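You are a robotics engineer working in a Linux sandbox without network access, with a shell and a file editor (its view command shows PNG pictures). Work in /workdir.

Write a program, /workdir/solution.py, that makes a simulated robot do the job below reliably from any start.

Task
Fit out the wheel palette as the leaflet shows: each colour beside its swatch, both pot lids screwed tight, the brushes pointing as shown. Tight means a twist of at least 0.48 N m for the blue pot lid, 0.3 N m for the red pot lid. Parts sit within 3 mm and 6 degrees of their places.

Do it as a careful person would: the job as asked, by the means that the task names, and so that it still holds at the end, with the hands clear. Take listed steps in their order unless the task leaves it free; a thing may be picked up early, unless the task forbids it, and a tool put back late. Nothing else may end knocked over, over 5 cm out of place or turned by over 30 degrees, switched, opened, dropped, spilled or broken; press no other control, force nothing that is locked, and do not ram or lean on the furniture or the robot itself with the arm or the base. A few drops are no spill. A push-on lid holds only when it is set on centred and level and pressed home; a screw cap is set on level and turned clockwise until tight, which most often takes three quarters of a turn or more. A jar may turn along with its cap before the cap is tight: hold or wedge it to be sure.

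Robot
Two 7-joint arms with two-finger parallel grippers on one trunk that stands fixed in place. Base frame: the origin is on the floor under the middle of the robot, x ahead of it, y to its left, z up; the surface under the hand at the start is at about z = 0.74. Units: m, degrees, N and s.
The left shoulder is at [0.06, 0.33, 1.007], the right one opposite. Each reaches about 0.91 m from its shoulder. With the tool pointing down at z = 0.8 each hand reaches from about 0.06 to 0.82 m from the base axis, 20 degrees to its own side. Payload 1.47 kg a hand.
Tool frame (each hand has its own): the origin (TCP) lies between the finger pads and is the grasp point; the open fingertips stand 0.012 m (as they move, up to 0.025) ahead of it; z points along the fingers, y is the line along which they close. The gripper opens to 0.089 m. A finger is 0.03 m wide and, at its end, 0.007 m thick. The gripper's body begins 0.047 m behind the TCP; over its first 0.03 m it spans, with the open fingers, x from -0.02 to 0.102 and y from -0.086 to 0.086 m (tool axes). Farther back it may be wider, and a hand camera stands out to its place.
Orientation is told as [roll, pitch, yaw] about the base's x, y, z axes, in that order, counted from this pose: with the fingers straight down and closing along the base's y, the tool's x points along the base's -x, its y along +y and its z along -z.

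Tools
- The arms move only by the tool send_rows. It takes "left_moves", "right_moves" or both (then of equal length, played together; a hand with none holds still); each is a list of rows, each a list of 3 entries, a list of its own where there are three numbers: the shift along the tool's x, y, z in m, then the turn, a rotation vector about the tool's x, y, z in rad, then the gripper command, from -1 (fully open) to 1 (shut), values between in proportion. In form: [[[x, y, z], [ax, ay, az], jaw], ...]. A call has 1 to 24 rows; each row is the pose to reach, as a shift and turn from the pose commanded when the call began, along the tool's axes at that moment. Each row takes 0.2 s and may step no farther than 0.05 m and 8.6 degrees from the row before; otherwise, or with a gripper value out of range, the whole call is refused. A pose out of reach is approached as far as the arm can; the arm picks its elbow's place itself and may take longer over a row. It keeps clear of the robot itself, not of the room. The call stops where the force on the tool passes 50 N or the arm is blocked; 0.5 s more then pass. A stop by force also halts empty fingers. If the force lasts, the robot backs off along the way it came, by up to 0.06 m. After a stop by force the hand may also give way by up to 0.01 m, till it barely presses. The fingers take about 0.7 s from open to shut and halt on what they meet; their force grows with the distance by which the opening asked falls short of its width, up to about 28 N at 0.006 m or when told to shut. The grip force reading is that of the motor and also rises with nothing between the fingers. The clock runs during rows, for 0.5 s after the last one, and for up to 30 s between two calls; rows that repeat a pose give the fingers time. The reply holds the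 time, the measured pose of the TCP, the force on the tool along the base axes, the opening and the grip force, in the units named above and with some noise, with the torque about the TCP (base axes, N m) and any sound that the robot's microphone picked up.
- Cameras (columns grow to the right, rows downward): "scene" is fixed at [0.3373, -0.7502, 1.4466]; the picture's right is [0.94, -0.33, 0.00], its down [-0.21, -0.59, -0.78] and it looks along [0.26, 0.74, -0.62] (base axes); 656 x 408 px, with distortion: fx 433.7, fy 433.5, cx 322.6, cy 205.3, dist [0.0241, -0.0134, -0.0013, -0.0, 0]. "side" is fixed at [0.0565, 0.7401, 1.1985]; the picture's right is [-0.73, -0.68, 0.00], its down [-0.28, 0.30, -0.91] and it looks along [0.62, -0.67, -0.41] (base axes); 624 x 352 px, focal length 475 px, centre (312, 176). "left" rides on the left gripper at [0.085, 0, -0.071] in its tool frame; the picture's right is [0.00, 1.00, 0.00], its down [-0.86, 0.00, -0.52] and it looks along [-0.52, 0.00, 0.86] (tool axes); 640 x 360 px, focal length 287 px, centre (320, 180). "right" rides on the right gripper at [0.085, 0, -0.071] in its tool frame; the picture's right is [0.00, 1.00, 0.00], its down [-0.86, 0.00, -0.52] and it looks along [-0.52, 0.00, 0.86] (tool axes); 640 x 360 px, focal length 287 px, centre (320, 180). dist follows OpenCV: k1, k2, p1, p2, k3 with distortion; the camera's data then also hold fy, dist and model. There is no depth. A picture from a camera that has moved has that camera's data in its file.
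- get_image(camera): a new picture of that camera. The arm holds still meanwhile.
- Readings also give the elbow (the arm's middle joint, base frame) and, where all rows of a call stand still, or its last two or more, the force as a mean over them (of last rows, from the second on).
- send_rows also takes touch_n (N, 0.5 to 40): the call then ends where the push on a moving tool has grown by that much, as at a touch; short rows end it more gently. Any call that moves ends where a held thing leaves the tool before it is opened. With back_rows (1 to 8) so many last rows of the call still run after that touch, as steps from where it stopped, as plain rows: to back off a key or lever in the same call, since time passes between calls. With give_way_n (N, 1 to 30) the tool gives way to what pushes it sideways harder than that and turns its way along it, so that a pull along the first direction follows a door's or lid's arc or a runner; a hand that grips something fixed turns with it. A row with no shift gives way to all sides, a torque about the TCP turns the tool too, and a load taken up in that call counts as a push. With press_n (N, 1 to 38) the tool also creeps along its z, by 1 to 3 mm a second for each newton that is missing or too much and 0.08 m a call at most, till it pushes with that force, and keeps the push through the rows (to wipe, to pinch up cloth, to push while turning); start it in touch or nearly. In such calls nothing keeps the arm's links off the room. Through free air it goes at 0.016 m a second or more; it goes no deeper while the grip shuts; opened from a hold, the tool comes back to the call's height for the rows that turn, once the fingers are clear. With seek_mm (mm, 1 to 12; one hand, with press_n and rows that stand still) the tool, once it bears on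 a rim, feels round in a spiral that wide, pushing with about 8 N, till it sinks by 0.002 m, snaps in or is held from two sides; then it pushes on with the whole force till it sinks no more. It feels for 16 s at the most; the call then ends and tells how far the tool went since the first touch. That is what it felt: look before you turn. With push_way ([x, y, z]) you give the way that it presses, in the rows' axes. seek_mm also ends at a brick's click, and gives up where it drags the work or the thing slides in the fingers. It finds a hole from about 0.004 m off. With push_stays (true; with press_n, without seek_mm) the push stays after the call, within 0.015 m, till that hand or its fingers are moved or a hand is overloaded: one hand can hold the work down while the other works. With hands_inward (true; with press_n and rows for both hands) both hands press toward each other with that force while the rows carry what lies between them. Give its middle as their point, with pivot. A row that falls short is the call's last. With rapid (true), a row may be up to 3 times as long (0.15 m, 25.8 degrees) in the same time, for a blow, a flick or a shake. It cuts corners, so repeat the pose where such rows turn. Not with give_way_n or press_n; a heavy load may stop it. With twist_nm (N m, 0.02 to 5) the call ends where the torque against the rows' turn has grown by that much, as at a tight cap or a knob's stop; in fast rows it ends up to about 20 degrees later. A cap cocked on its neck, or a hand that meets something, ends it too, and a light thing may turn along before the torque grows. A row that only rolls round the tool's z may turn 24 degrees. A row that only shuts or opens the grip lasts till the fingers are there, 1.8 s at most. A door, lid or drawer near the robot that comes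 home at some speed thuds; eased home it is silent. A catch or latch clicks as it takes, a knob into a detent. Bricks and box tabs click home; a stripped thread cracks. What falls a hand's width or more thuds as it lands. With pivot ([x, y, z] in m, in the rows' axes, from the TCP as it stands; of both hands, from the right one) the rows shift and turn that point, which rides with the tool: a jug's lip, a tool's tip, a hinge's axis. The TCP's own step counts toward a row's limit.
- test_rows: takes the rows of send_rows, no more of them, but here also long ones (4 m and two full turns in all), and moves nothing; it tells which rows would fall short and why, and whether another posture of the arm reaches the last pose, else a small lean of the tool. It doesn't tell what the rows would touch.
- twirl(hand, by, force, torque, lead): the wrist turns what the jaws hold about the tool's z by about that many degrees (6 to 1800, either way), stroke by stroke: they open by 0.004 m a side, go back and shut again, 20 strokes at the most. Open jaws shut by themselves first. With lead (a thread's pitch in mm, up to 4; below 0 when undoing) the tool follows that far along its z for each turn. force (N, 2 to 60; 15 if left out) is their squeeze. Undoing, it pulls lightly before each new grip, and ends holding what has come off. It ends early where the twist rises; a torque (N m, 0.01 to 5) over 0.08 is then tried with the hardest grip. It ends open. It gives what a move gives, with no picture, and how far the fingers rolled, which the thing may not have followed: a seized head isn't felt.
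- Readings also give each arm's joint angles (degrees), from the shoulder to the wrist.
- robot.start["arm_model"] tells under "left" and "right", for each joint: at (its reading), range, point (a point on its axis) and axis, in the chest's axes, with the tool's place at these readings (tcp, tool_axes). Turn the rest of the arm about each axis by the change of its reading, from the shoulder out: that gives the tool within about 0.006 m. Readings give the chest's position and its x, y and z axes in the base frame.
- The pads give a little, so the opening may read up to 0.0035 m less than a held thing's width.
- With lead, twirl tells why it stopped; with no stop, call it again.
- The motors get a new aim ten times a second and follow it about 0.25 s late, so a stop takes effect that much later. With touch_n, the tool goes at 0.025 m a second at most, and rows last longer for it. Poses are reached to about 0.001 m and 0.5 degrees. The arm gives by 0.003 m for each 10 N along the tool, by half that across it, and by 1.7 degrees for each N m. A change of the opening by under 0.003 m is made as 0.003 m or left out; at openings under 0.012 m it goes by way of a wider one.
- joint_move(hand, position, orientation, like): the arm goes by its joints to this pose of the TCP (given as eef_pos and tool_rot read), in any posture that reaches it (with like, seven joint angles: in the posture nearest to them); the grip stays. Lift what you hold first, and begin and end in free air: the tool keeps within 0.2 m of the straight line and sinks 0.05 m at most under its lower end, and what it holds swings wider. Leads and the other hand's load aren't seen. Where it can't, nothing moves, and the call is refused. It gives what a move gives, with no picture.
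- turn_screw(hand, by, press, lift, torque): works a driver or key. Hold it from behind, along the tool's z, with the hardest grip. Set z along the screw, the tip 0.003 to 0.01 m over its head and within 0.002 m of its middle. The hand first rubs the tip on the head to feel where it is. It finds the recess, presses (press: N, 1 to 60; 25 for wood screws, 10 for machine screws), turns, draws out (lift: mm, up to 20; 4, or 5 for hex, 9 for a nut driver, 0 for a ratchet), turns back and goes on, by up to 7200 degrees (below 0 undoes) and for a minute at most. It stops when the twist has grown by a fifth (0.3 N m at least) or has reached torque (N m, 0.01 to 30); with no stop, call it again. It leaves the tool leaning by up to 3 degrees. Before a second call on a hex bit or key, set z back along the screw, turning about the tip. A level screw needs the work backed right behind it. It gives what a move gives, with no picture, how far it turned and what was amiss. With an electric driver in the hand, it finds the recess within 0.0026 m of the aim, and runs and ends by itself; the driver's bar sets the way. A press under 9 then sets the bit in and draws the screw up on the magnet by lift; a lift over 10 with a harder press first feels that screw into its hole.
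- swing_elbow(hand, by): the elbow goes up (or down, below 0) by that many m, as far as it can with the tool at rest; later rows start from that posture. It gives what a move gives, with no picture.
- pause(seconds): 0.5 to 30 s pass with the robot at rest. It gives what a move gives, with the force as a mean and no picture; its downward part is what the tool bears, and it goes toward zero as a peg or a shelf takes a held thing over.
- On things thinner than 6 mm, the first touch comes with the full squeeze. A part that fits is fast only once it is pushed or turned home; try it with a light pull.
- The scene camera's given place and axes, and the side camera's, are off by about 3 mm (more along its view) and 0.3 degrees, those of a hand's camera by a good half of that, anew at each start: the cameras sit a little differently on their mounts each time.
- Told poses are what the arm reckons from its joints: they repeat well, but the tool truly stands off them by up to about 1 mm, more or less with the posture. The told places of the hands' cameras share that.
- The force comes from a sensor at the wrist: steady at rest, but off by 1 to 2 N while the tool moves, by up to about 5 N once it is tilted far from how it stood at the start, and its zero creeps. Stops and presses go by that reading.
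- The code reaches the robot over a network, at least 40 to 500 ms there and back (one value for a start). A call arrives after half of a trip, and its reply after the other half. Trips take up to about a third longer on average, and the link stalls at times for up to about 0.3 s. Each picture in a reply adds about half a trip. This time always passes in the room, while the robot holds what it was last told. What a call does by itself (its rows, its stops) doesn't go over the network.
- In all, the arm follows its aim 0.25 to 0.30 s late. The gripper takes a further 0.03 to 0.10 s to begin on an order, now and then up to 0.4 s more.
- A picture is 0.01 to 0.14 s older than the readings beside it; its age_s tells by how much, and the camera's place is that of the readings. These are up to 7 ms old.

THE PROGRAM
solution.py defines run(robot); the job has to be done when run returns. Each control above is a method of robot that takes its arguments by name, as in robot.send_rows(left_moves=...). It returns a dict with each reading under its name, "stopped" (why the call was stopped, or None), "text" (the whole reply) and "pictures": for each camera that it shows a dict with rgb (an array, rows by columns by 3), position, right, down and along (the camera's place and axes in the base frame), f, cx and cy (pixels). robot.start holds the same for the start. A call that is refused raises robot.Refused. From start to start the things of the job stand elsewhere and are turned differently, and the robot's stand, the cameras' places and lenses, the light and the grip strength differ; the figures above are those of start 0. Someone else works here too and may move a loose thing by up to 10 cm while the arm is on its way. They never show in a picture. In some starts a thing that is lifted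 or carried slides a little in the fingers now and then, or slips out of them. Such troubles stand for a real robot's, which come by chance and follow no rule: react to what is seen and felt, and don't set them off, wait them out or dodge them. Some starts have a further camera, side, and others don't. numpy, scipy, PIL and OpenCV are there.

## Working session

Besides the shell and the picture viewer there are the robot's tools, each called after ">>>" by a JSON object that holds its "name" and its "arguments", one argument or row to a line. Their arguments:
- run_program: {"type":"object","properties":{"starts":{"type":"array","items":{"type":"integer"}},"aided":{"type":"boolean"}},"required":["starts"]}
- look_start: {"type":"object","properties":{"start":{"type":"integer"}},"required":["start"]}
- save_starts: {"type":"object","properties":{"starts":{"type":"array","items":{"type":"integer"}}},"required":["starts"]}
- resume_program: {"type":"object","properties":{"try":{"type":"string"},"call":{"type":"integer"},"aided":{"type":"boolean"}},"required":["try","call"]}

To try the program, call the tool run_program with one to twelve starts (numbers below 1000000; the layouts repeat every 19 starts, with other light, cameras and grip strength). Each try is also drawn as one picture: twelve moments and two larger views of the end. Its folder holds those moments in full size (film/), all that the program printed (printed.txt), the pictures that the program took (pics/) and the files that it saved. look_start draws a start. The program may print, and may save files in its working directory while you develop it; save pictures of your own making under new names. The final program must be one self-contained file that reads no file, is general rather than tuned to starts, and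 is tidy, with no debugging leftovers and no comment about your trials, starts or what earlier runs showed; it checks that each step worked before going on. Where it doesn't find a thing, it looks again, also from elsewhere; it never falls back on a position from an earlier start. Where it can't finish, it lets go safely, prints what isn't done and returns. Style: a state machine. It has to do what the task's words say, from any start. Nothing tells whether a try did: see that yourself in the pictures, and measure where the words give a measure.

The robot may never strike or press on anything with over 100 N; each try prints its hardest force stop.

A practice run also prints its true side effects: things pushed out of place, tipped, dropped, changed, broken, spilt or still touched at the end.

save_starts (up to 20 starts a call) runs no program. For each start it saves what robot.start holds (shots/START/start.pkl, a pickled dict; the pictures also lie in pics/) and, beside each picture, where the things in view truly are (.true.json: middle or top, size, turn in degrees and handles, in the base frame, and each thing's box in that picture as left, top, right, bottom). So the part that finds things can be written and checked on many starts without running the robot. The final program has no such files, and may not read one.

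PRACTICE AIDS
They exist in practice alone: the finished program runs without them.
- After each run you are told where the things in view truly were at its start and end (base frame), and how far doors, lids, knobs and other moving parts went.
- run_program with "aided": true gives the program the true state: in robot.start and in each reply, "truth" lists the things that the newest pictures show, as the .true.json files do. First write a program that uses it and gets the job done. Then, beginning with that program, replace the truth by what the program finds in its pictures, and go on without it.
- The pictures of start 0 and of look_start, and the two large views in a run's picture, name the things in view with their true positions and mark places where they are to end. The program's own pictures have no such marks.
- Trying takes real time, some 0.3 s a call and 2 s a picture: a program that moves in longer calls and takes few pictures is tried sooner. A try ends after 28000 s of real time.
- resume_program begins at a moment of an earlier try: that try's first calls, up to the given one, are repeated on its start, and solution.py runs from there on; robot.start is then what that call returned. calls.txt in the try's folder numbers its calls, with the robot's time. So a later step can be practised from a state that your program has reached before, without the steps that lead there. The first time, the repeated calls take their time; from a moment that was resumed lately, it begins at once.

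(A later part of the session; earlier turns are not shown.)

```bash
cd /workdir && cat src/e_plan.py && cat t24.py
```

```text
# ---------------------------------------------------------------------------- planning

PICK_PLAY, PLACE_PLAY = 0.010, 0.005    # how much wider than a part the fingers open
TRAVEL_HEIGHT = 0.063                   # over the table; clear of any loose part


def gripper_points(width, play):
    """Points on the underside of the gripper as it opens from this width by the play."""
    ends = [(width / 2, 0.0), ((width + play) / 2 + 0.002, 0.0)]
    flank = [((width + play) / 2 + out, back)
             for out, back in ((0.007, 0.0), (0.0085, 0.017), (0.01, 0.035), (0.02, 0.046), (0.033, 0.057))]
    fingers = [(x, side * y, fingertip(width) - back)
               for x in np.linspace(-0.015, 0.015, 5) for side in (-1, 1) for y, back in ends + flank]
    half = (width + play) / 2 + 0.042
    body = grid(np.linspace(-0.02, 0.102, 7), np.linspace(-half, half, 7), [-0.047])
    return np.vstack([fingers, body, grid([-0.05], (-0.04, 0.0, 0.04), (-0.08, -0.11, -0.14))])


def carried(poses, points):
    return np.einsum("nij,kj->nki", poses[:, :3, :3], points) + poses[:, None, :3, 3]


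def headroom(poses, points, relief, margin):
    """For each tool pose, the least height of the tool's points over the relief."""
    world = carried(poses, points)
    return np.min(world[..., 2] - relief.height(world, margin), axis=1)


def lift_for(poses, points, relief, table):
    """How far these tool poses must be raised for the tool's points to pass over everything."""
    world = carried(np.array(poses), points)
    floor = np.maximum(relief.height(world, 0.008) + 0.012, table + TRAVEL_HEIGHT)
    return max(0.0, float(np.max(floor - world[..., 2])))


def grasps_of(shape):
    """Tool poses on a part in its own frame, and their costs."""
    poses, costs = [], []
    for rank, grip in enumerate(shape.grips):
        for lean in np.arange(-30, 31, 5) if shape.lying else np.arange(-90, 91, 5):
            if shape.lying:
                tips = [shift(z=BRUSH_GRIP) @ turn((0, lean + way, 0)) @ TOOL_DOWN @ shift(z=grip) for way in (90, -90)]
            else:   # a leaning finger holds the part near its lower corner, and reaches past its axis
                offset = shift(0.007 * np.clip(lean / 20, -1, 1), 0.0, 0.005 * (lean / 90) ** 3 * np.sign(lean))
                tip = shift(z=grip) @ turn((0, lean, 0)) @ TOOL_DOWN @ offset
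                tips = [turn(UP * spin) @ tip for spin in (range(0, 90, 5) if shape.foot else (0,))]
            poses += [tip @ shift(z=-fingertip(shape.grip_width)) for tip in tips]
            costs += [1.2 * rank + (lean / 15) ** 2] * len(tips)
    poses, costs = np.array(poses), np.array(costs)
    if shape.foot or shape.lying:
        return poses, costs
    return np.vstack([poses, about(shape.middle, turn((180, 0, 0))) @ poses]), np.append(costs, costs + 1)


def spins_of(shape):
    """The turns about a part's axis that leave it looking the same."""
    return np.array([turn(UP * spin) for spin in range(0, 360, 90 if shape.foot else 5)])


def pose_costs(arm, shape, poses, relief, picking):
    """What it costs the arm to pick or place a part with these tool poses; infinite if it can't."""
    flat = poses.reshape(-1, 4, 4)
    tilt = angle_between(flat[:, :3, 2], -UP)
    costs = np.maximum(arm.strain(flat), arm.strain(raised(flat, 0.045))) + (tilt / 25) ** 2
    costs += abs(arm.posture(flat)[2] - 80) / 400 + (flat[:, 2, 1] / 0.2) ** 2
    costs[tilt > 55] = np.inf
    points = gripper_points(shape.grip_width, PICK_PLAY if picking else PLACE_PLAY)
    left = np.isfinite(costs)
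    for margin, room, fine in ((0.001, 0.0008, np.inf), (0.002, 0.001, 3.0), (0.004 + 0.002 * picking, 0.0018, 1.5)):
        if left.any():
            costs[left] += np.where(headroom(flat[left], points, relief, margin) < room, fine, 0.0)
    return costs.reshape(poses.shape[:-2])


def cheapest_spins(arm, shape, pose, grasps, relief, picking):
    """For each grasp, the cheapest tool pose on a part that has this pose, and its cost."""
    poses = pose @ spins_of(shape)[None] @ grasps[:, None]
    costs = pose_costs(arm, shape, poses, relief, picking)
    best = np.arange(len(grasps)), costs.argmin(axis=1)
    return poses[best], costs[best]


@dataclass
class Transfer:
    """One arm's way of taking a part and putting it down."""
    arm: Arm
    pick: np.ndarray
    place: np.ndarray
    goal: np.ndarray          # the part's pose afterwards
    cost: float
    final: bool = True        # the goal is the part's place on the palette


def plan_transfer(arms, shape, start, goal, relief):
    """The cheapest way of taking a part from one pose to another, or None."""
    grasps, grasp_costs = grasps_of(shape)
    best = None
    for arm in arms:
        picks, pick_costs = cheapest_spins(arm, shape, start, grasps, relief, True)
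        usable = np.isfinite(pick_costs)
        if usable.any():
            places, place_costs = cheapest_spins(arm, shape, goal, grasps[usable], relief, False)
            costs = (grasp_costs + pick_costs)[usable] + place_costs
            k = costs.argmin()
            if costs[k] < (best.cost if best else np.inf):
                best = Transfer(arm, picks[usable][k], places[k], goal, costs[k])
    return best


def place_for(arm, shape, held, goal, relief):
    """The tool pose that brings a held part to the goal with little turning, or None."""
    poses = goal @ spins_of(shape) @ np.linalg.inv(held)
    turning = np.array([np.linalg.norm(difference(arm.aim, pose)[1]) for pose in poses])
    costs = pose_costs(arm, shape, poses, relief, False) + np.minimum(turning / 5, 2 + turning / 200)
    return poses[costs.argmin()] if np.isfinite(costs.min()) else None


def free_spots(world, part, relief, near):
    """Poses on clear, level ground where the part may wait, the nearest to these points first."""
    shape = part.shape
    points = apply(world.mat, grid(np.arange(-0.27, 0.12, 0.02), np.arange(-0.36, 0.37, 0.02), [0.0]))
    points[:, 2] = relief.height(points)
    detour = sum(np.linalg.norm(points - point, axis=1) for point in near) + 0.3 * abs(points[:, 0] - 0.5)
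    spots = []
    for point in points[np.argsort(detour)]:
        for yaw in (0, 90, 180, 270) if shape.lying else (0,):
            pose = shift(*point) @ turn(UP * yaw) @ turn((-90 * shape.lying, 0, 0))
            heights = apply(pose, np.vstack([shape.hull, np.outer(np.linspace(shape.z[0], shape.z[-1], 12), UP)]))
            level = np.ptp(relief.height(heights + circle(0.008, count=4)[:, None])) < 0.001
            if level and point[2] < world.table + 0.01 and relief.height(heights, 0.025).max() < world.table + 0.01:
                if all(np.linalg.norm(point - spot[:3, 3]) > 0.05 or yaw for spot in spots):
                    spots.append(resting(shape, pose, point[2]))
        if len(spots) >= 16:
            break
    return spots


def plan_part(arms, world, part):
    """The next transfer of a part: to its place, or by way of a free spot if that is much easier.

    A part that can't be stood up in one go is first laid on its side, turned as suits the arms.
    """
    shape, relief, goal = part.shape, world.relief(without=part), world.goal(part)
    best = plan_transfer(arms, shape, part.pose, goal, relief)
    lowest = best.cost if best else np.inf
    spots = free_spots(world, part, relief, (part.middle, goal[:3, 3])) if lowest > 9 else []
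    sides = [(resting(shape, about(apply(spot, shape.middle), turn(90 * heading(yaw))) @ spot, spot[2, 3]), spot)
             for spot in spots[:5] for yaw in np.arange(0, 360, 45) if not shape.lying]
    for routes in ([(spot, goal) for spot in spots], sides):
        for stopover, end in routes:
            first = plan_transfer(arms, shape, part.pose, stopover, relief)
            second = first and plan_transfer(arms, shape, stopover, end, relief)
            if second and first.cost / 2 + second.cost + 4 < lowest:
                best, lowest, first.final = first, first.cost / 2 + second.cost + 4, False
                if lowest < 9:
                    break
        if best:
            break
    return best


@dataclass
class Stroke:
    """One arm's way of turning a lid clockwise."""
    arm: Arm
    start: np.ndarray         # the tool's pose in the lid's frame
    span: float

    def pose(self, lid_pose, angle):
        return lid_pose @ turn(-UP * angle) @ self.start


def plan_stroke(arms, lid, relief):
    """The best stroke on a lid, or None."""
    grasps, grasp_costs = grasps_of(lid.shape)
    starts = spins_of(lid.shape)[None, ::-1] @ grasps[:, None]
    best, lowest = None, np.inf
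    for arm in arms:
        costs = pose_costs(arm, lid.shape, lid.pose @ starts, relief, True) + grasp_costs[:, None]
        costs[abs(arm.posture(lid.pose @ starts)[2] - 180) > 150] = np.inf
        for steps in (24, 18, 12, 8):
            worst = np.max([np.roll(costs, -k, axis=1) for k in range(steps + 1)], axis=0) + 48 / steps
            if worst.min() < lowest:
                best, lowest = Stroke(arm, starts.reshape(-1, 4, 4)[worst.argmin()], 5 * steps), worst.min()
    return best
from ds import *
import time
V,W,T,P=setup(0); W=pickle.load(open('v/world0.pkl','rb')) if 0 else W
class R: start=pickle.load(open('shots/0/start.pkl','rb'))
arms=Arm(R,'left'),Arm(R,'right')
for n in ('orange cake','yellow cake'): W.put(P[n],W.goal(P[n]))
rng=np.random.default_rng(1)
for name in ('red cake','blue lid','mixing cup','blue pot','tape roll'):
  p=P[name]
  for xy,tilt in (((0.6847,-0.036),90),((0.78,0.3),90),((0.75,-0.3),180),((0.42,0.0),90)):
    if name!='red cake' and xy[1]==-0.036 or (name=='blue pot' and tilt>100): continue
    rel=W.relief(without=p); pose=resting(p.shape,shift(*xy,0)@turn(tilt*heading(np.float64(rng.uniform(0,360)))),rel.height(np.array([*xy,0.])))
    W.put(p,pose); out=[]; t=time.time()
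    for _ in range(4):
        tr=plan_part(arms,W,p)
        if tr is None: out.append(None); break
        out.append(f"{tr.arm.side[0]} c{tr.cost:.0f} {angle_between(tr.pick[:3,2],-UP):.0f}/{angle_between(tr.place[:3,2],-UP):.0f}->{tilt_of(p.shape,tr.goal):.0f}@{np.round(tr.goal[:2,3],2)}")
        W.put(p,tr.goal)
        if tr.final: break
    print(name,xy,tilt,out,round(time.time()-t)); W.put(p,None)
```

```bash
cd /workdir && cat src/f_job.py
```

```text
# ---------------------------------------------------------------------------- the job

TOUCH, LIGHT_TOUCH = 5.0, 3.0   # N, at which a descent ends
MOST_ATTEMPTS = 12              # for each part
NUDGE = 0.0007                  # how far a part that bears on a rim is moved before the next descent
NUDGE_TURNS = (0.0, 0.0, 0.0, 1.2, -1.2)
THREAD_FRICTION = 0.04          # N m of the twist that don't tighten a lid
TWIST_MARGIN = 0.11             # N m over the least twist that counts as tight
BEARING_TWIST = 0.1             # N m, from which a lid counts as bearing on its pot
LONGEST_TURN = 840.0            # a lid that is still loose after this hasn't caught its thread


class State(enum.Enum):
    FIND_PALETTE = "find_palette"
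    SURVEY = "survey"
    CHOOSE = "choose"
    SEARCH = "search"
    PLAN = "plan"
    APPROACH = "approach"
    GRASP = "grasp"
    CARRY = "carry"
    ALIGN = "align"
    SEAT = "seat"
    SET_ASIDE = "set_aside"
    RELEASE = "release"
    CHECK = "check"
    REACH_LID = "reach_lid"
    TURN_LID = "turn_lid"
    INSPECT = "inspect"
    FINISH = "finish"
    DONE = "done"


class Job:
    """The state machine: each state is a method that gives the next state."""

    def __init__(self, robot):
        self.arms = Arm(robot, "left"), Arm(robot, "right")
        self.arm = self.arms[0]       # the arm at work; the other one is parked
        self.world = World()
        self.part = None              # the part in work
        self.transfer = self.stroke = None
        self.held = None              # the part's pose in the tool's frame while it is held
        self.wobble = LOCKED          # how unsure its tilt in the fingers is
        self.views = []
        self.inspections = 0

    # Motions

    def travel(self, goal, opening=None):
        """Go up, and on to the goal or, if that is low, to a safe height over it."""
        arm = self.arm
        relief = self.world.relief()
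        points = [gripper_points(width, 0.0) for width in (arm.width, opening or arm.width)]
        if self.held is not None:
            points.append(apply(self.held, self.part.shape.hull))

        def lift(poses):
            return lift_for(poses, np.vstack(points), relief, self.world.table)

        end = raised(goal, lift([goal]))
        if not np.allclose(arm.aim[:2], goal[:2], atol=0.003):
            if lift([arm.aim]) > 0.001 and not arm.move(raised(arm.aim, lift([arm.aim]))):
                return False
            arm.opening = opening or arm.opening
            extra = lift(arm.path(end, 0.012))
            if extra > 0.002 and not (arm.move(raised(arm.aim, extra)) and arm.move(raised(end, extra))):
                return False
        arrived = arm.settle_at(end)
        if opening and opening != arm.opening:
            arm.set_opening(opening)
        return arrived

    def park(self):
        for _ in range(3):
            if self.travel(self.arm.compose((0.3, 0.6 * self.arm.sign, 1.0), 45)):
                break

    def use(self, arm):
        if arm is not self.arm:
            self.park()
            self.arm = arm

    def look_from(self, pose):
        self.travel(pose, FULL_OPENING if self.held is None else None)
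        return self.arm.look()

    def look_around(self, point, rolls, height):
        point = np.append(point[:2], self.world.table + MAT_THICKNESS)
        return [self.look_from(self.arm.viewpoint(point, roll, self.world.table + height)) for roll in rolls]

    def sweep(self):
        """Pictures of the palette and of the table on both sides of it, by both hands."""
        centre, views = self.world.palette[:3, 3], []
        for arm in sorted(self.arms, key=lambda arm: arm is not self.arm):
            self.use(arm)
            views += self.look_around(centre, (250, 140, 35), 0.155)
            for ahead, aside, roll in ((-0.18, 0.2, 50), (-0.15, 0.4, 50), (0.04, 0.38, 90), (0.04, 0.24, 90)):
                views += self.look_around(centre + (ahead, arm.sign * aside, 0.0), (roll,), 0.22)
        return views

    def feel_rim(self, point):
        """Press a little on the part; gives the level way from this point to where it bears."""
        arm = self.arm
        arm.follow([arm.aim] * 3)
        before = arm.load(point)
        arm.follow([raised(arm.aim, -0.0022)] * 4)
        force, torque = arm.load(point) - before
        note('   rim', np.round(force, 1), np.round(np.cross(force, torque) / dot(force, force) * 1e3))  # dbg
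        return np.cross(force, torque) * (1, 1, 0) / max(dot(force, force), 4.0)

    # Tests

    def whole_table(self):
        centre = self.world.mat[:2, 3]
        return centre - (0.36, 0.52), centre + (0.24, 0.52)

    def holds(self):
        return abs(self.arm.width - self.part.shape.grip_width) < 0.004

    def height_over(self, pose):
        return self.arm.pose[2, 3] - pose[2, 3]

    def palette_gone(self, views):
        wheel = apply(self.world.palette, HUB + circle(0.05, count=12))
        showing = [view for view in views if view.shows(wheel).mean() > 0.7]
        return bool(showing) and not track_palette(self.world, showing)

    def lost(self):
        """The part is no longer in the fingers; it is looked for under the hand."""
        note('LOST', self.part.name)  # dbg
        self.part.pose, self.held = self.arm.pose @ self.held, None
        self.arm.set_opening(self.part.shape.grip_width + PLACE_PLAY)
        return State.SEARCH

    # States

    def find_palette(self):
        """Look down on the table from one place after another until the palette shows."""
        world, views = self.world, []
        for arm in self.arms[::-1] if self.held is None else (self.arm,):
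            self.use(arm)
            for x, y, roll in ((0.46, 0.08, 35), (0.52, -0.05, 80), (0.5, 0.25, 60), (0.38, 0.05, 80)):
                views.append(self.look_from(arm.compose((x, arm.sign * y, world.table + 0.23), roll)))
                pose = find_palette(views, world.table + MAT_THICKNESS + PLATE_THICKNESS)
                if pose is not None:
                    world.move_palette(pose)
                    self.views = views
                    return State.SURVEY if world.mat is None else State.CHOOSE if self.held is None else State.CARRY
        return State.FINISH

    def survey(self):
        """Set the cameras right on the palette, then find the mat and all parts."""
        world, views = self.world, self.views + self.sweep()
        world.palette = calibrate(world.palette, views, world.relief())
        world.mat = find_mat(views, world.table + MAT_THICKNESS, world.relief())
        note('calibrated', np.round(world.palette[:3, 3], 4), round(bearing(world.palette[:3, 0]), 2))  # dbg
        update_parts(world, views, *self.whole_table(), on_plate=False)
        return State.CHOOSE

    def choose(self):
        """Take up the next part of the earliest step, from the far side of the palette to the near."""
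        waiting = [part for part in self.world.parts
                   if not part.done and part.attempts < MOST_ATTEMPTS and (part.pot is None or part.pot.done)]
        if not waiting:
            return State.INSPECT
        self.part = part = min(waiting, key=lambda part: (part.step, part.attempts // 6, -self.world.goal(part)[0, 3]))
        part.attempts += 1
        return State.SEARCH if part.pose is None else State.REACH_LID if part.seated else State.PLAN

    def search(self):
        """Look again around the part's last pose, and failing that over the whole table."""
        world, part = self.world, self.part
        if part.pose is not None:
            centre = part.middle
            views = self.look_around(centre, (50, 150), 0.18)
            if not part.seated:
                part.pose = None
            if self.palette_gone(views):
                return State.FIND_PALETTE
            update_parts(world, views, centre[:2] - 0.17, centre[:2] + 0.17, on_plate=True)
        if part.pose is None:
            views = self.sweep()
            if self.palette_gone(views):
                return State.FIND_PALETTE
            update_parts(world, views, *self.whole_table(), on_plate=True)
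        if part.pose is None:
            part.attempts += MOST_ATTEMPTS // 3
        return State.CHOOSE

    def plan(self):
        self.transfer = plan_part(sorted(self.arms, key=lambda arm: arm is not self.arm), self.world, self.part)
        return State.APPROACH if self.transfer else State.SEARCH

    def approach(self):
        """Hover over the part, see that it is still there and aim the grasp anew."""
        world, part, transfer = self.world, self.part, self.transfer
        self.use(transfer.arm)
        self.travel(transfer.pick, part.shape.grip_width + PICK_PLAY)
        view, relief = self.arm.look(), world.relief(without=part)
        pose = sight(world, part, part.pose, [view])
        if pose is None:
            return State.SEARCH
        views = [view] + part.views[:3]
        part.pose, part.views = match_part(part, pose, views, relief)[0], views
        check_truth(self, 'sighted')  # dbg
        self.transfer = plan_transfer([self.arm], part.shape, part.pose, transfer.goal, relief)
        if self.transfer is None:
            return State.CHOOSE
        self.transfer.final = transfer.final
        note('   plan', self.arm.side, int(transfer.final), round(self.transfer.cost, 1), [round(angle_between(p[:3, 2], -UP)) for p in (self.transfer.pick, self.transfer.place)])  # dbg
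        return State.GRASP

    def grasp(self):
        arm, part, pick = self.arm, self.part, self.transfer.pick
        if not self.travel(pick, part.shape.grip_width + PICK_PLAY):
            return State.CHOOSE
        arm.move(pick, 0.02, touch_n=TOUCH)
        if self.height_over(pick) > 0.002:
            return State.SEARCH
        arm.set_opening(0.0)
        if not self.holds():
            arm.set_opening(part.shape.grip_width + PICK_PLAY)
            return State.SEARCH
        lag = (arm.pose - pick)[:3, 3]
        self.held = np.linalg.inv(shift(*lag - pick[:3, 1] * dot(lag, pick[:3, 1])) @ pick) @ part.pose
        self.wobble = 3.0 if tilt_of(part.shape, part.pose) > 3 else LOCKED
        self.world.put(part, None)
        return State.CARRY

    def carry(self):
        arrived = self.travel(self.transfer.place)
        if not self.holds():
            return self.lost()
        return State.ALIGN if arrived else State.SET_ASIDE

    def align(self):
        """See in one picture how the part lies in the fingers and where its seat is."""
        world, part, arm, transfer = self.world, self.part, self.arm, self.transfer
        view = arm.look()
        pose = fit_held(part.shape, view.tool @ self.held, view, self.wobble)
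        self.held = np.linalg.inv(view.tool) @ pose
        check_truth(self, 'held', pose)  # dbg
        if transfer.final:
            for solid in part.shape.solids:
                view.mask(apply(pose, solid))
            if not track_palette(world, [view], part.place[:3, 3] * (1, 1, 0), 0.06):
                part.attempts += 1
                return State.FIND_PALETTE if part.attempts < MOST_ATTEMPTS else State.SET_ASIDE
            transfer.goal = world.goal(part)
        place = place_for(arm, part.shape, self.held, transfer.goal, world.relief())
        if place is None:
            return State.SET_ASIDE
        transfer.place = place
        near = np.hypot(*(place - arm.aim)[:2, 3]) < 0.015 and np.linalg.norm(difference(arm.aim, place)[1]) < 8
        part.attempts += not near
        return State.SEAT if near or part.attempts > MOST_ATTEMPTS else State.CARRY

    def seat(self):
        """Lower the part until it bears; while that is on the rim, lift it, nudge it and try again."""
        arm, part, transfer = self.arm, self.part, self.transfer
        depth, play = (part.depth, 0.5 * part.depth) if transfer.final else (0.0, 0.008)
        foot, offset = transfer.goal[:3, 3] + depth * UP, np.zeros(3)
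        self.travel(transfer.place)
        for count, spin in enumerate(NUDGE_TURNS):
            place = shift(*offset) @ about(foot, turn(UP * spin * bool(part.shape.foot))) @ transfer.place
            if arm.settle_at(raised(place, depth + 0.002), touch_n=TOUCH):
                arm.move(raised(place, -0.006), 0.0008, touch_n=LIGHT_TOUCH)
            gap = self.height_over(place)
            note('   gap', round(gap * 1e3, 1), np.round(offset[:2] * 1e3, 1))  # dbg
            if not self.holds():
                return self.lost()
            if gap < play:
                return State.RELEASE
            if gap > depth + 0.003:
                break
            play = max(play, gap - 0.6 * depth)
            side = self.feel_rim(foot)
            if part.shape.lying or np.linalg.norm(side) < 0.4 * part.shape.radius:
                side = heading(np.float64(137.5 * (count + part.attempts)))
            offset += NUDGE * unit(side) * (1 if part.shape.hollow else -1)
            arm.move(raised(arm.aim, 0.004))
        part.attempts, self.wobble = part.attempts + 1, 3.0
        return State.SET_ASIDE if part.attempts % 3 == 0 or part.attempts > MOST_ATTEMPTS else State.CARRY

    def set_aside(self):
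        """Aim for a free spot, from which the part can be taken anew."""
        world, part, arm = self.world, self.part, self.arm
        relief, now = world.relief(), arm.aim @ self.held
        spots = free_spots(world, part, relief, (now[:3, 3],))
        part.attempts += not self.transfer.final
        for spot in spots[part.attempts % 2:] if part.attempts < MOST_ATTEMPTS + 3 else ():
            place = place_for(arm, part.shape, self.held, spot, relief)
            if place is not None:
                self.transfer = Transfer(arm, None, place, spot, 0.0, False)
                return State.CARRY
        spot = spots[0] if spots else now
        spot = resting(part.shape, shift(*(spot - now)[:2, 3]) @ now, relief.height(spot[:3, 3]))
        self.travel(spot @ np.linalg.inv(self.held))
        arm.move(raised(spot @ np.linalg.inv(self.held), -0.005), 0.004, touch_n=TOUCH)
        self.transfer = Transfer(arm, None, arm.aim, spot, 0.0, False)
        return State.RELEASE

    def release(self):
        self.arm.set_opening(self.part.shape.grip_width + PLACE_PLAY)
        self.held = None
        self.world.put(self.part, self.transfer.goal)
        return State.CHECK if self.transfer.final else State.CHOOSE

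    def check(self):
        """See from above that the part sits in its place."""
        world, part = self.world, self.part
        view = self.look_from(self.arm.aim)
        track_palette(world, [view], part.place[:3, 3] * (1, 1, 0), 0.06)
        pose = sight(world, part, world.goal(part), [view])
        if pose is None:
            return State.SEARCH
        world.put(part, pose, [view])
        check_truth(self, 'placed')  # dbg
        return State.CHOOSE

    def reach_lid(self):
        """Bring the open fingers round a lid that lies on its pot."""
        lid = self.part
        self.stroke = plan_stroke(sorted(self.arms, key=lambda arm: arm is not self.arm), lid, self.world.relief(without=lid))
        if self.stroke is None:
            return State.SEARCH
        self.use(self.stroke.arm)
        start = self.stroke.pose(lid.pose, 0.0)
        if not self.travel(start, LID.grip_width + PICK_PLAY):
            return State.CHOOSE
        self.arm.move(start, 0.02, touch_n=TOUCH)
        return State.TURN_LID if self.height_over(start) < 0.002 else State.SEARCH

    def turn_lid(self):
        """One clockwise stroke: steadily while the lid runs freely, then in steps up to the twist asked for."""
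        arm, lid, stroke = self.arm, self.part, self.stroke
        before, axis, angle, bears, stalls = lid.turned, lid.pose[:3, 3], 0.0, False, 0

        def turn_to(*angles, **options):
            sunk = [lid.sunk(before + each) - lid.sunk(before) for each in angles]
            return arm.follow([raised(stroke.pose(lid.pose, a), -down) for a, down in zip(angles, sunk)], **options)

        turn_to(0.0, 0.0, 0.0)
        zero = arm.load(axis)
        arm.set_opening(0.0)
        if not self.holds():
            arm.set_opening(LID.grip_width + PICK_PLAY)
            return State.SEARCH
        while angle < stroke.span - 2 + 12 * bears and lid.twist < lid.torque + TWIST_MARGIN and stalls < 4:
            if bears:
                turn_to(*[angle + 2.0] * 4)
                twist = (arm.load(axis) - zero)[1, 2] - THREAD_FRICTION
                bears, stalls = twist > BEARING_TWIST / 2, stalls + 1 if twist < lid.twist + 0.02 else 0
                lid.twist = max(lid.twist, twist)
                note('   twist', round(before + angle), round(twist, 2))  # dbg
            else:
                bears = not turn_to(*np.arange(angle + 2, stroke.span + 1, 3.0), twist_nm=BEARING_TWIST)
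            angle = -rotation_of(arm.aim @ np.linalg.inv(stroke.pose(lid.pose, 0.0)))[2]
        cocked = bears and before + angle < 120
        if cocked:
            turn_to(*np.linspace(angle, 0.0, int(angle / 4) + 2))
        arm.set_opening(LID.grip_width + PICK_PLAY)
        lid.turned = before + angle
        note('   stroke', round(lid.turned), round(lid.twist, 2))  # dbg
        if cocked or (lid.turned > LONGEST_TURN and lid.twist < BEARING_TWIST):
            lid.seated, lid.turned, lid.twist = False, 0.0, 0.0
            return State.CHOOSE
        lid.pose = raised(lid.pose, lid.sunk(before) - lid.sunk(lid.turned))
        if lid.twist >= lid.torque + TWIST_MARGIN or stalls >= 4:
            return State.CHECK
        arm.follow([stroke.pose(lid.pose, each) for each in np.linspace(angle, 0.0, int(angle / 7.5) + 2)[1:]])
        return State.TURN_LID

    def inspect(self):
        """Look the whole palette over once more; what has left its place is taken up again."""
        world = self.world
        self.inspections += 1
        views = self.look_around(world.palette[:3, 3], (40, 130, 220), 0.2)
        if self.palette_gone(views):
            return State.FIND_PALETTE if self.inspections < 3 else State.FINISH
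        update_parts(world, views, world.palette[:2, 3] - 0.22, world.palette[:2, 3] + 0.22, on_plate=True)
        unfinished = any(not part.done and part.attempts < MOST_ATTEMPTS for part in world.parts)
        return State.CHOOSE if unfinished and self.inspections < 3 else State.FINISH

    def finish(self):
        if self.held is not None:
            self.part.attempts = max(self.part.attempts, MOST_ATTEMPTS)
            return State.SET_ASIDE
        self.park()
        missing = [part.name for part in self.world.parts if not part.done]
        print("Not done: " + ", ".join(missing) if missing else "The palette is fitted out.")
        return State.DONE


def run(robot):
    job, state = Job(robot), State.FIND_PALETTE
    prepare(job)  # dbg
    while state is not State.DONE:
        note(state.name, job.part.name if job.part else '')  # dbg
        state = getattr(job, state.value)()
```

```bash
cd /workdir && cat src/c_vision.py
```

```text
# ---------------------------------------------------------------------------- vision

LOCKED = 1e-7
MOUNT_SPREAD = (0.0015, 0.0015, 0.003, 0.15, 0.15, 0.15)
MARCH = np.geomspace(0.001, 0.08, 20)
OPEN_VIEW = Relief(0.0, [])
FINE = (4, 3, 3, 2, 1.5)      # how far the rounds of a fine fit look for edges, in pixels


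class Lens:
    """What is learnt about a hand camera: the error of its mount and its colour cast."""

    def __init__(self):
        self.mount = np.eye(4)
        self.cast = None


class View:
    """A hand camera's picture, with the table as white and the fingers masked."""

    def __init__(self, picture, lens, tool, width):
        self.lens, self.tool = lens, tool
        self.told = shift(*picture["position"])
        axes = np.column_stack([picture["right"], picture["down"], picture["along"]])
        self.told[:3, :3] = Rotation.from_matrix(axes).as_matrix()
        self.focal, self.centre = picture["f"], np.array([picture["cx"], picture["cy"]]) - 0.5

        rgb = picture["rgb"].astype(np.float32)
        grey = rgb.mean(axis=2)
        low, high = np.percentile(grey, (60, 90))
        white = np.median(rgb[(grey >= low) & (grey <= high)], axis=0)
        if lens.cast is None:
            lens.cast = white / white.mean()
        self.image = rgb / (lens.cast * white.mean())
        light = cv2.GaussianBlur(self.image ** 2.2, (0, 0), 0.7)
        level = 1.6 * cv2.blur(cv2.dilate(light, np.ones((9, 9), np.uint8)), (3, 3)) + 0.05
        self.slopes = [cv2.Sobel(light, -1, 1 - k, k, scale=0.125) / level for k in (0, 1)]

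        self.clear = np.zeros(grey.shape, np.float32)
        self.clear[6:-6, 6:-6] = 1
        for side in (-1, 1):
            for section in ([(0, 0), (0.008, 0), (0.012, 0.036), (0, 0.036)],
                            [(0, 0.03), (0.012, 0.03), (0.04, 0.06), (0.05, 0.08), (-0.004, 0.08), (-0.004, 0.06)]):
                self.mask(apply(tool, [(x, side * (width / 2 + out), fingertip(width) - back)
                                       for x in (-0.016, 0.016) for out, back in section]))

    def mask(self, points):
        """Leave out what lies behind the hull of these points."""
        outline = cv2.convexHull(np.round(self.project(points)).astype(np.int32))
        cv2.fillConvexPoly(self.clear, outline, 0)
        cv2.polylines(self.clear, [outline], True, 0, 6)

    @property
    def camera(self):
        return self.told @ self.lens.mount

    @property
    def eye(self):
        return self.camera[:3, 3]

    def project(self, points):
        local = apply(np.linalg.inv(self.camera), points)
        return self.focal * local[..., :2] / np.maximum(local[..., 2:], 1e-3) + self.centre

    @staticmethod
    def sample(image, pixels):
        pixels = np.atleast_2d(pixels).astype(np.float32)
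        flat = pixels.ndim == 2
        values = cv2.remap(image, pixels[None] if flat else pixels, None, cv2.INTER_LINEAR)
        return values[0] if flat else values

    def shows(self, points):
        return self.sample(self.clear, self.project(points)) > 0.99

    def outline(self, edges_for, pose, relief, contains=None):
        """Those of a model's edges that nothing hides from this camera."""
        eye = apply(np.linalg.inv(pose), self.eye)
        edges = edges_for(eye)
        sight = edges[:, None, :3] + unit(eye - edges[:, :3])[:, None] * MARCH[:, None]
        world = apply(pose, sight)
        aside = np.linalg.norm((world - world[:, :1])[..., :2], axis=2) > 1.2 * relief.CELL
        hidden = aside & (relief.height(world) > world[..., 2] + 0.0015)
        if contains:
            hidden |= contains(sight)
        return edges[~hidden.any(axis=1) & self.shows(apply(pose, edges[:, :3]))]

    def crossings(self, edges, pose):
        """The points of a model's edges, and the picture's directions across them."""
        points, tangents = apply(pose, edges[:, :3]), edges[:, 3:6] @ pose[:3, :3].T
        along = unit(self.project(points + 1e-5 * tangents) - self.project(points))
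        return points, along[:, ::-1] * (1, -1)

    def strength(self, edges, probes, across):
        """How steeply the picture changes across each edge, at each of its probe pixels."""
        slope = sum(self.sample(self.slopes[k], probes) * across[:, k, None, None] for k in (0, 1))
        return np.sqrt(np.mean(slope ** 2, axis=2)) * (edges[:, 6:] * slope.sum(axis=2) >= 0)

    def match(self, edges, pose, reach):
        """Look across each model edge, up to `reach` pixels, for an edge in the picture.

        Gives the model's points, their gradients (pixels across the edge for each metre
        that they move), the offsets found in pixels and how distinct those edges are.
        """
        points, across = self.crossings(edges, pose)
        pixels, across = self.project(points)[:, None], across[:, None]
        gradients = dot(self.project(points[:, None] + 1e-5 * np.eye(3)) - pixels, across) / 1e-5
        offsets = np.arange(-reach - 0.5, reach + 0.6, 0.5)
        strength = self.strength(edges, pixels + offsets[:, None] * across, across[:, 0])
        before, here, after = strength[:, :-2], strength[:, 1:-1], strength[:, 2:]
        distinct = distinctness(here) * (here > before) * (here >= after)
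        merit = distinct * here ** 0.3 * np.exp(-0.7 * (offsets[1:-1] / reach) ** 2)
        best = np.arange(len(edges)), merit.argmax(axis=1)
        between = 0.25 * (after - before) / np.maximum(2 * here - before - after, 1e-6)
        return points, gradients, offsets[1:-1][best[1]] + np.clip(between[best], -0.25, 0.25), distinct[best]


def distinctness(strength):
    return strength ** 2 / (strength ** 2 + 0.03 ** 2)


def moments(gradients, levers):
    """Rows that take a shift and a turn in degrees to the pixels by which the edges move."""
    return np.hstack([gradients, np.radians(np.cross(levers, gradients))])


def trust(offsets, distinct, reach):
    """Robust weights of matched edges."""
    return distinct / (1 + (offsets / (0.3 * reach)) ** 2) / reach ** 2


def support(offsets, distinct):
    """The share of an outline that the picture bears out."""
    return float(np.mean(distinct * np.exp(-0.5 * (offsets / 0.9) ** 2))) if len(offsets) else 0.0


def on_level(slide, spin):
    """The spread of a pose that can only slide and spin on a level surface."""
    return slide, slide, LOCKED, LOCKED, LOCKED, spin


def fit(edges_for, pose, views, relief, spread, reaches, contains=None, middle=(0, 0, 0), axes=np.eye(4), focus=np.inf):
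    """Fit a model's edges to the pictures; gives its pose and the support for it.

    `spread` is how far the pose may be off, as shifts along and turns about `axes`.
    Edges count less where they lie farther than `focus` from the point `middle`.
    """
    anchor = shift(*apply(pose, middle))
    anchor[:3, :3] = axes[:3, :3]
    relative, change = np.linalg.inv(anchor) @ pose, np.zeros(6)
    stiffness = np.diag(np.asarray(spread, float) ** -2.0)
    for count, reach in enumerate(reaches):
        if count % 3 == 0:
            outlines = [(view, view.outline(edges_for, pose, relief, contains)) for view in views]
            outlines = [(view, edges) for view, edges in outlines if len(edges) > 8]
        if not outlines:
            return pose, 0.0
        matches = [view.match(edges, pose, reach) for view, edges in outlines]
        points, gradients, offsets, distinct = map(np.concatenate, zip(*matches))
        levers = points - apply(pose, middle)
        rows = moments(gradients @ axes[:3, :3], levers @ axes[:3, :3])
        nearness = 1 / (1 + dot(levers, levers) / focus ** 2)
        step = np.zeros(6)
        for _ in range(3):
            weighted = rows.T * nearness * trust(offsets - rows @ step, distinct, reach)
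            step = np.linalg.solve(weighted @ rows + stiffness, weighted @ offsets - stiffness @ change)
        change += step
        pose = anchor @ shift(*change[:3]) @ turn(change[3:]) @ relative
    return pose, support(offsets - rows @ step, distinct)


def calibrate(palette, views, relief):
    """Fit the palette's pose and the mounts of both cameras together."""
    lenses = list(dict.fromkeys(view.lens for view in views))
    spread = np.concatenate([(0.02, 0.02, 0.0005, LOCKED, LOCKED, 5)] + [MOUNT_SPREAD] * len(lenses))
    stiffness, start, change = np.diag(spread ** -2.0), palette, np.zeros(len(spread))
    for reach in (10, 8, 7, 6, 5, 4, 3, 2, 2, 1.5, 1.5):
        normal, pull = stiffness.copy(), -stiffness @ change
        for view in views:
            edges = view.outline(palette_edges, palette, relief)
            if len(edges) < 30:
                continue
            points, gradients, offsets, distinct = view.match(edges, palette, reach)
            rows, column = np.zeros((len(points), len(spread))), 6 + 6 * lenses.index(view.lens)
            rows[:, :6] = moments(gradients, points - palette[:3, 3])
            own = view.camera[:3, :3]
            rows[:, column:column + 6] = -moments(gradients @ own, (points - view.eye) @ own)
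            weighted = rows.T * trust(offsets, distinct, reach)
            information, demand = weighted @ rows, weighted @ offsets
            # The arm stands a little off its told pose, differently in each picture.
            own = slice(column, column + 6)
            wobble = np.diag(np.repeat([0.0004, 0.05], 3) ** -2.0)
            absorbed = information[:, own] @ np.linalg.inv(information[own, own] + wobble)
            normal += information - absorbed @ information[own]
            pull += demand - absorbed @ demand[own]
        change += np.linalg.solve(normal, pull)
        palette = shift(*change[:3]) @ about(start[:3, 3], turn(change[3:6])) @ start
        for lens, error in zip(lenses, change[6:].reshape(-1, 6)):
            lens.mount = shift(*error[:3]) @ turn(error[3:])
    return palette


def saturation(colour):
    return angle_between(np.asarray(colour), np.ones(3))


def colour_distance(colours, colour):
    """How far seen colours are from a known one, in spreads; light may vary much more than hue."""
    hue = angle_between(colours + 0.02, np.add(colour, 0.02))
    light = np.log((np.linalg.norm(colours, axis=-1) + 0.02) / np.linalg.norm(colour))
    return np.hypot(hue / (3.5 + 0.12 * saturation(colour)), (light + 0.1) / 0.35)


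def likeness(colours, colour):
    return np.exp(-0.5 * (colour_distance(colours, colour) / 1.5) ** 2).astype(np.float32)


class Mosaic:
    """The pictures joined into one map of a level plane."""
    CELL = 0.002

    def __init__(self, views, z, low=(0.2, -0.8), high=(0.96, 0.62)):
        xs, ys = (np.arange(first, last, self.CELL) for first, last in zip(low, high))
        self.points = grid(xs, ys, [z]).reshape(len(xs), len(ys), 3)
        total, weights = np.zeros(self.points.shape), np.full(self.points.shape[:2], 1e-9)
        for view in views:
            pixels, distance = view.project(self.points), np.linalg.norm(view.eye - self.points, axis=2)
            inside = view.sample(cv2.blur(view.clear, (15, 15)) * view.clear, pixels)
            weight = inside ** 4 * ((view.eye[2] - z) / distance) ** 8 * (0.3 / distance) ** 4
            total += weight[..., None] * view.sample(view.image, pixels)
            weights += weight
        self.seen = weights > 1e-4
        self.image = np.where(self.seen[..., None], total / weights[..., None], 1).astype(np.float32)

    def mean(self, values, offsets):
        """For each cell, the mean of the values at these offsets from it."""
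        cells = np.round(offsets[:, :2] / self.CELL).astype(int)
        span = abs(cells).max()
        kernel = np.zeros((2 * span + 1,) * 2, np.float32)
        np.add.at(kernel, tuple((cells + span).T), 1 / len(cells))
        return cv2.filter2D(values, -1, kernel)

    def best_pose(self, score_at, yaws):
        """The level pose that scores highest, given a map of scores for each yaw."""
        score, yaw = max(((score_at(turn(UP * yaw)), yaw) for yaw in yaws), key=lambda pair: pair[0].max())
        return shift(*self.points.reshape(-1, 3)[score.argmax()]) @ turn(UP * yaw), float(score.max())

    def peaks(self, score, allowed, count):
        """The cells of the highest local maxima."""
        score = (score * (allowed & self.seen)).astype(np.float32)
        cells = np.argwhere((score == cv2.dilate(score, np.ones((13, 13), np.uint8))) & (score > 0.005))
        return [tuple(cell) for cell in cells[np.argsort(-score[tuple(cells.T)])[:count]]]


def find_palette(views, z):
    """The palette's pose from the order of its swatches, or None."""
    mosaic = Mosaic(views, z)
    maps = {name: cv2.blur(likeness(mosaic.image, colour), (5, 5)) for name, colour in COLOURS.items()}

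    def score_at(spin):
        steps = {name: np.round(apply(spin, 0.05 * heading(angle))[:2] / mosaic.CELL).astype(int)
                 for name, angle in WHEEL.items()}
        return sum(np.roll(maps[name], -step, axis=(0, 1)) for name, step in steps.items()) / len(maps)

    pose, score = mosaic.best_pose(score_at, np.arange(0, 360, 4))
    pose, quality = fit(palette_edges, pose @ shift(*-HUB), views, OPEN_VIEW, on_level(0.01, 5), (8, 6, 5, 4, 3, 2))
    note('palette score', round(score, 2), round(quality, 2))  # dbg
    return pose if score > 0.55 or (score > 0.3 and quality > 0.3) else None


def find_mat(views, z, relief):
    """The mat's pose, from its green against the table."""
    mosaic = Mosaic(views, z)
    green = np.log(mosaic.image[..., 1] + 0.05) - np.log(mosaic.image[..., 0] + 0.05)
    green, border = np.clip(green, -0.05, 0.2), mat_edges(UP)
    inward = 0.008 * np.cross(UP, border[:, 3:6])

    def score_at(spin):
        return (mosaic.mean(green, apply(spin, border[:, :3] + inward))
                - mosaic.mean(green, apply(spin, border[:, :3] - inward)))

    pose = mosaic.best_pose(score_at, np.arange(-12, 13, 2))[0]
    return fit(mat_edges, pose, views, relief, on_level(0.01, 2), (8, 6, 4, 3, 2))[0]


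def fit_part(shape, pose, views, relief, spread, reaches, axes=np.eye(4)):
    return fit(shape.edges, pose, views, relief, spread, reaches, shape.contains, shape.middle, axes)


def seen_colour(shape, pose, views):
    """The median colour of a part at this pose, or None if no picture shows it."""
    points = apply(pose, shape.skin)
    colours = [colour for view in views for colour in view.sample(view.image, view.project(points))[view.shows(points)]]
    return np.median(colours, axis=0) if len(colours) > 3 else None


def best_views(views, point, count=4):
    """The pictures that show this point largest and from most nearly above."""
    showing = [view for view in views if view.shows(point + circle(0.012, count=4)).sum() > 2]
    return sorted(showing, key=lambda view: np.linalg.norm(view.eye - point) ** 2 / (view.eye - point)[2])[:count]


def tilt_of(shape, pose):
    """How far a part leans from the way in which it is fitted."""
    return abs(angle_between(pose[:3, 2], UP) - (90 if shape.lying else 0))


def levelled(shape, pose):
    axis = pose[:3, 2]
    return about(apply(pose, shape.middle), swing(axis, axis * (1, 1, 0) if shape.lying else UP)) @ pose


def resting(shape, pose, floor):
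    """This pose, moved up or down until its lowest point is at the floor's height."""
    return raised(pose, floor - apply(pose, shape.hull)[:, 2].min())


def round_seeds(part, mosaic, allowed):
    """Rough poses at which the mosaic has a round outline of the part's size about its colour."""
    shape, tones = part.shape, np.log(cv2.GaussianBlur(mosaic.image, (0, 0), 0.6) + 0.12)
    slopes = [cv2.Sobel(tones, -1, k, 1 - k, scale=0.125) for k in (0, 1)]
    roundness = 0.0
    for outward in circle(1.0, count=16):
        strength = np.sqrt(np.mean((slopes[0] * outward[0] + slopes[1] * outward[1]) ** 2, axis=2))
        edge = cv2.dilate(distinctness(strength).astype(np.float32), np.ones((3, 3), np.uint8))
        roundness += mosaic.mean(edge, outward[None] * shape.radius) / 16
    score = roundness ** 3 * mosaic.mean(likeness(mosaic.image, part.colour), shape.skin)
    return [shift(*mosaic.points[cell] - shape.middle) for cell in mosaic.peaks(score, allowed, 6)]


def bar_seeds(part, mosaic, allowed):
    """Rough poses of a brush, both ways round, from a bar of its handle's colour."""
    like, handle = likeness(mosaic.image, part.colour), np.outer(np.linspace(-0.064, 0.064, 33), UP)
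    spins = [turn(UP * yaw) @ turn((-90, 0, 0)) for yaw in range(0, 180, 4)]

    def score(spin):
        beside = [mosaic.mean(like, apply(spin, handle + (across, 0, 0))) for across in (-0.012, 0.012)]
        return mosaic.mean(like, apply(spin, handle)) - np.maximum(*beside)

    scores = np.array([score(spin) for spin in spins])
    return [shift(*mosaic.points[cell]) @ spins[scores[(..., *cell)].argmax()] @ turn((0, way, 0)) @ shift(z=0.0225)
            for cell in mosaic.peaks(scores.max(axis=0), allowed, 2) for way in (0, 180)]


def scan(shape, pose, views, relief, shifts):
    """Of these shifts of a pose, the one that lays its outline on the most edges."""
    total = np.zeros(len(shifts))
    for view in views:
        edges = view.outline(shape.edges, pose, relief, shape.contains)[::2]
        if len(edges) > 4:
            points, across = view.crossings(edges, pose)
            total += distinctness(view.strength(edges, view.project(points[:, None] + shifts), across)).sum(axis=0)
    return shift(*shifts[total.argmax()]) @ pose


def ground_gap(shape, pose, relief):
    """The least height of a part over the ground beneath it."""
    points = apply(pose, np.vstack([shape.hull * (k, k, 1) for k in (0.9, 0.65)]))
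    return float(np.min(points[:, 2] - relief.height(points)))


def match_part(part, seed, views, relief):
    """Fit a part near a rough pose, level or else leaning; gives its pose and a score up to 1."""
    shape, middle = part.shape, apply(seed, part.shape.middle)
    views = best_views(views, middle)
    spin = 25 if shape.foot else LOCKED

    def attempt(pose, spread):
        pose, quality = fit_part(shape, pose, views, relief, spread, (5, 4, 3, 3, 2, 1.5))
        colour = seen_colour(shape, pose, views)
        if colour is None or not (shape.lying or -0.005 < ground_gap(shape, pose, relief) < 0.007):
            return pose, 0.0
        return pose, quality * float(likeness(colour, part.colour)) ** 0.3

    def best(attempts):
        return max(attempts, key=lambda result: result[1])

    steps = np.arange(-0.7, 0.71, 0.07) * max(shape.radius, 0.015) * (1.5 if shape.foot else 1)
    if shape.lying:
        shifts = grid(steps[::2] / 2, [0.0], steps * 1.5) @ seed[:3, :3].T
        return attempt(scan(shape, seed, views, relief, shifts), (0.01, 0.01, 0.01, 3, 3, 5))

    ground = relief.height(middle + np.vstack([np.zeros(3), circle(shape.radius, count=12)]))
    heights = {ground[0], np.median(ground), ground.min(), ground.max()}
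    if part.pot and part.pot.pose is not None and np.hypot(*(middle - part.pot.middle)[:2]) < shape.radius:
        heights.add(part.pot.pose[2, 3] + LID_LOOSE)
    level = levelled(shape, seed)
    starts = [scan(shape, resting(shape, level, height), views, relief, grid(steps, steps, [0.0])) for height in heights]
    flat = best(attempt(start @ turn(UP * yaw), on_level(0.01, spin))
                for start in starts for yaw in ((0, 30, 60) if shape.foot else (0,)))
    steady = abs(relief.height(flat[0][:3, 3]) - flat[0][2, 3]) < 0.001
    if flat[1] > 0.6 and steady and np.ptp(ground) < 0.002:
        return flat

    leans = [rotation_of(seed @ np.linalg.inv(level)), *22 * heading(np.arange(0, 360, 60))]
    if flat[1] < 0.45:
        leans += [*90 * heading(np.arange(0, 360, 30)), *55 * heading(np.arange(0, 360, 45))]
    base = shift(*middle - apply(flat[0], shape.middle)) @ flat[0]
    lowest = ground.min() if np.ptp(ground) < 0.03 else np.median(ground)
    starts = [resting(shape, about(middle, turn(lean)) @ base, lowest) for lean in leans]
    leaning = best(attempt(scan(shape, start, views[:2], relief, grid(steps[2:-2:2], steps[2:-2:2], [0.0, 0.004])),
                           (0.01, 0.01, 0.004, 12, 12, 12 if tilt_of(shape, start) > 45 else spin)) for start in starts)
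    note('      flat %.2f steady %d lean %.2f tilt %.0f' % (flat[1], steady, leaning[1], tilt_of(shape, leaning[0])))  # dbg
    return leaning if leaning[1] > flat[1] + 0.09 * steady and tilt_of(shape, leaning[0]) > 6 else flat


def find_part(world, part, views, low, high, on_plate, least):
    """The best match for a part within a rectangle of the table, if it scores this much; else None."""
    shape, relief = part.shape, world.relief(without=part)
    height = {CUP: 0.028, BRUSH: 0.032, POT: 0.024}.get(shape, 0.019)
    levels = [(height, 0.05 if shape.lying else 0.015)]     # of the part's top and, at most, of the ground there
    if on_plate:
        levels += [(height + PLATE_THICKNESS, 0.034), (0.011 if shape.lying else height + 0.03, np.inf)]
        levels += [(height + PLATE_THICKNESS + LID_LOOSE, np.inf)] * bool(part.pot)
    found, score = None, least
    for top, highest in levels:
        mosaic = Mosaic(views, world.table + top, low, high)
        allowed = relief.height(mosaic.points, 0.0 if shape.lying else 0.006) < world.table + highest
        for seed in (bar_seeds if shape.lying else round_seeds)(part, mosaic, allowed):
            pose, quality = match_part(part, seed, views, relief)
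            note('   seed', part.name, np.round(seed[:3, 3], 3), np.round(pose[:3, 3], 4), round(tilt_of(shape, pose)), round(quality, 2))  # dbg
            if quality > score and is_likeliest(world, part, pose, views):
                found, score = pose, quality
            if score > 0.55 and not shape.lying:
                break
        if score > 0.55:
            break
    part.score = score  # dbg
    return found


def is_likeliest(world, part, pose, views):
    """Whether no other part of the same shape has a colour nearer to that seen at this pose."""
    colour = seen_colour(part.shape, pose, best_views(views, apply(pose, part.shape.middle)))
    rivals = [other for other in world.parts if other.shape is part.shape]
    return colour is not None and min(rivals, key=lambda other: colour_distance(colour, other.colour)) is part


def track_palette(world, views, place=(0, 0, 0), focus=np.inf):
    """Bring the palette's pose up to date, best near a place on it; False if it isn't thereabouts."""
    empty = [part.place[:3, 3] for part in world.parts if part.shape is POT and not part.seated]
    edges_for, relief, best, score = partial(palette_edges, empty_sockets=empty), world.relief(), None, 0.35
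    for spread, reaches in ((on_level(0.002, 0.3), ()), (on_level(0.01, 3), (14, 12, 10, 8, 6, 5))):
        pose, quality = fit(edges_for, world.palette, views, relief, spread, reaches + FINE, middle=place, focus=focus)
        note('   palette', round(quality, 2), np.round((apply(pose, place) - apply(world.palette, place))[:2] * 1e3, 1), round(bearing(pose[:3, 0]) - bearing(world.palette[:3, 0]), 2))  # dbg
        if quality > score:
            best, score = pose, quality + 0.1
        if quality > 0.55:
            break
    if best is not None:
        world.move_palette(best)
    return best is not None


def sight(world, part, pose, views):
    """The part's pose if these pictures show it within 3 mm of this one; else None."""
    shape = part.shape
    spread = on_level(0.002, 3 if shape.foot or angle_between(pose[:3, 2], UP) > 45 else LOCKED)
    fitted, quality = fit_part(shape, pose, views, world.relief(without=part), spread, FINE)
    colour = seen_colour(shape, fitted, views)
    offset = np.linalg.norm(apply(fitted, shape.middle) - apply(pose, shape.middle))
    note('   sight', part.name, round(quality, 2), np.round((apply(fitted, shape.middle) - apply(pose, shape.middle))[:2] * 1e3, 1), colour if colour is None else round(float(colour_distance(colour, part.colour)), 1))  # dbg
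    alike = colour is not None and colour_distance(colour, part.colour) < 3.5
    return fitted if alike and quality > 0.33 and offset < 0.003 else None


def update_parts(world, views, low, high, on_plate):
    """Within a rectangle of the table, look for the parts that are unknown or have left their poses.

    A part that was seated counts as seated until it is seen elsewhere.
    """
    def in_doubt(part):
        if part.pose is None:
            return True
        inside = np.all((low < part.middle[:2]) & (part.middle[:2] < high)) and not world.covered(part)
        showing = best_views(views, part.middle, 2)
        return bool(inside and showing) and sight(world, part, part.pose, showing) is None

    doubtful = [part for part in world.parts if in_doubt(part)]
    for part in doubtful:
        if not part.seated:
            part.pose = None
    for part in sorted(doubtful, key=lambda part: (part.shape is CAKE, -saturation(part.colour), part.colour[0])):
        pose = find_part(world, part, views, low, high, on_plate, 0.5 if part.seated else 0.4)
        if pose is not None:
            world.put(part, pose, best_views(views, apply(pose, part.shape.middle)))
        note('   found', part.name, None if pose is None else (np.round(part.middle, 4), round(tilt_of(part.shape, pose)), round(part.score, 2), int(part.seated)))  # dbg


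def fit_held(shape, expected, view, wobble):
    """The pose of a part in the fingers, which may have let it slide or turn between them."""
    across = unit(view.tool[:3, 1] * (1, 1, 0))
    axes = np.eye(4)
    axes[:3, :3] = np.column_stack([np.cross(across, UP), across, UP])
    spin, middle = 3 if shape.foot else LOCKED, apply(expected, shape.middle)
    kept = fit_part(shape, expected, [view], OPEN_VIEW, (0.002, 0.001, 0.0001, LOCKED, wobble, spin), FINE, axes)
    if shape.lying:     # seen from its end, it shows neither its height nor its lean
        note('   held', round(kept[1], 2), np.round((apply(kept[0], shape.middle) - middle) @ axes[:3, :3] * 1e3, 1))  # dbg
        return kept[0]
    slides = grid(np.arange(-0.012, 0.0125, 0.001), [0.0], np.arange(-0.012, 0.0005, 0.001)) @ axes[:3, :3].T
    starts = [scan(shape, about(middle, turn(across * lean)) @ expected, [view], OPEN_VIEW, slides) for lean in (-12, 0, 12)]
    slid = max((fit_part(shape, start, [view], OPEN_VIEW, (0.004, 0.001, 0.004, LOCKED, 8, spin), FINE, axes)
                for start in starts), key=lambda result: result[1])
    note('   held', *[(round(q, 2), np.round((apply(p, shape.middle) - middle) @ axes[:3, :3] * 1e3, 1), np.round(rotation_of(p @ np.linalg.inv(expected)) @ axes[:3, :3], 1)[1:]) for p, q in (kept, slid)])  # dbg
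    if slid[1] < kept[1] + 0.15:
        return kept[0]
    # One picture tells distance poorly: the part has sunk by no more than explains its shift in it.
    move, ray = apply(slid[0], shape.middle) - middle, (middle - view.eye) / (view.eye - middle)[2]
    level = move + move[2] * ray
    sunk = np.clip(-move[2], 0.0, max(0.0, -dot(level, ray) / dot(ray[:2], ray[:2])))
    return shift(*level + sunk * ray - move) @ slid[0]
```

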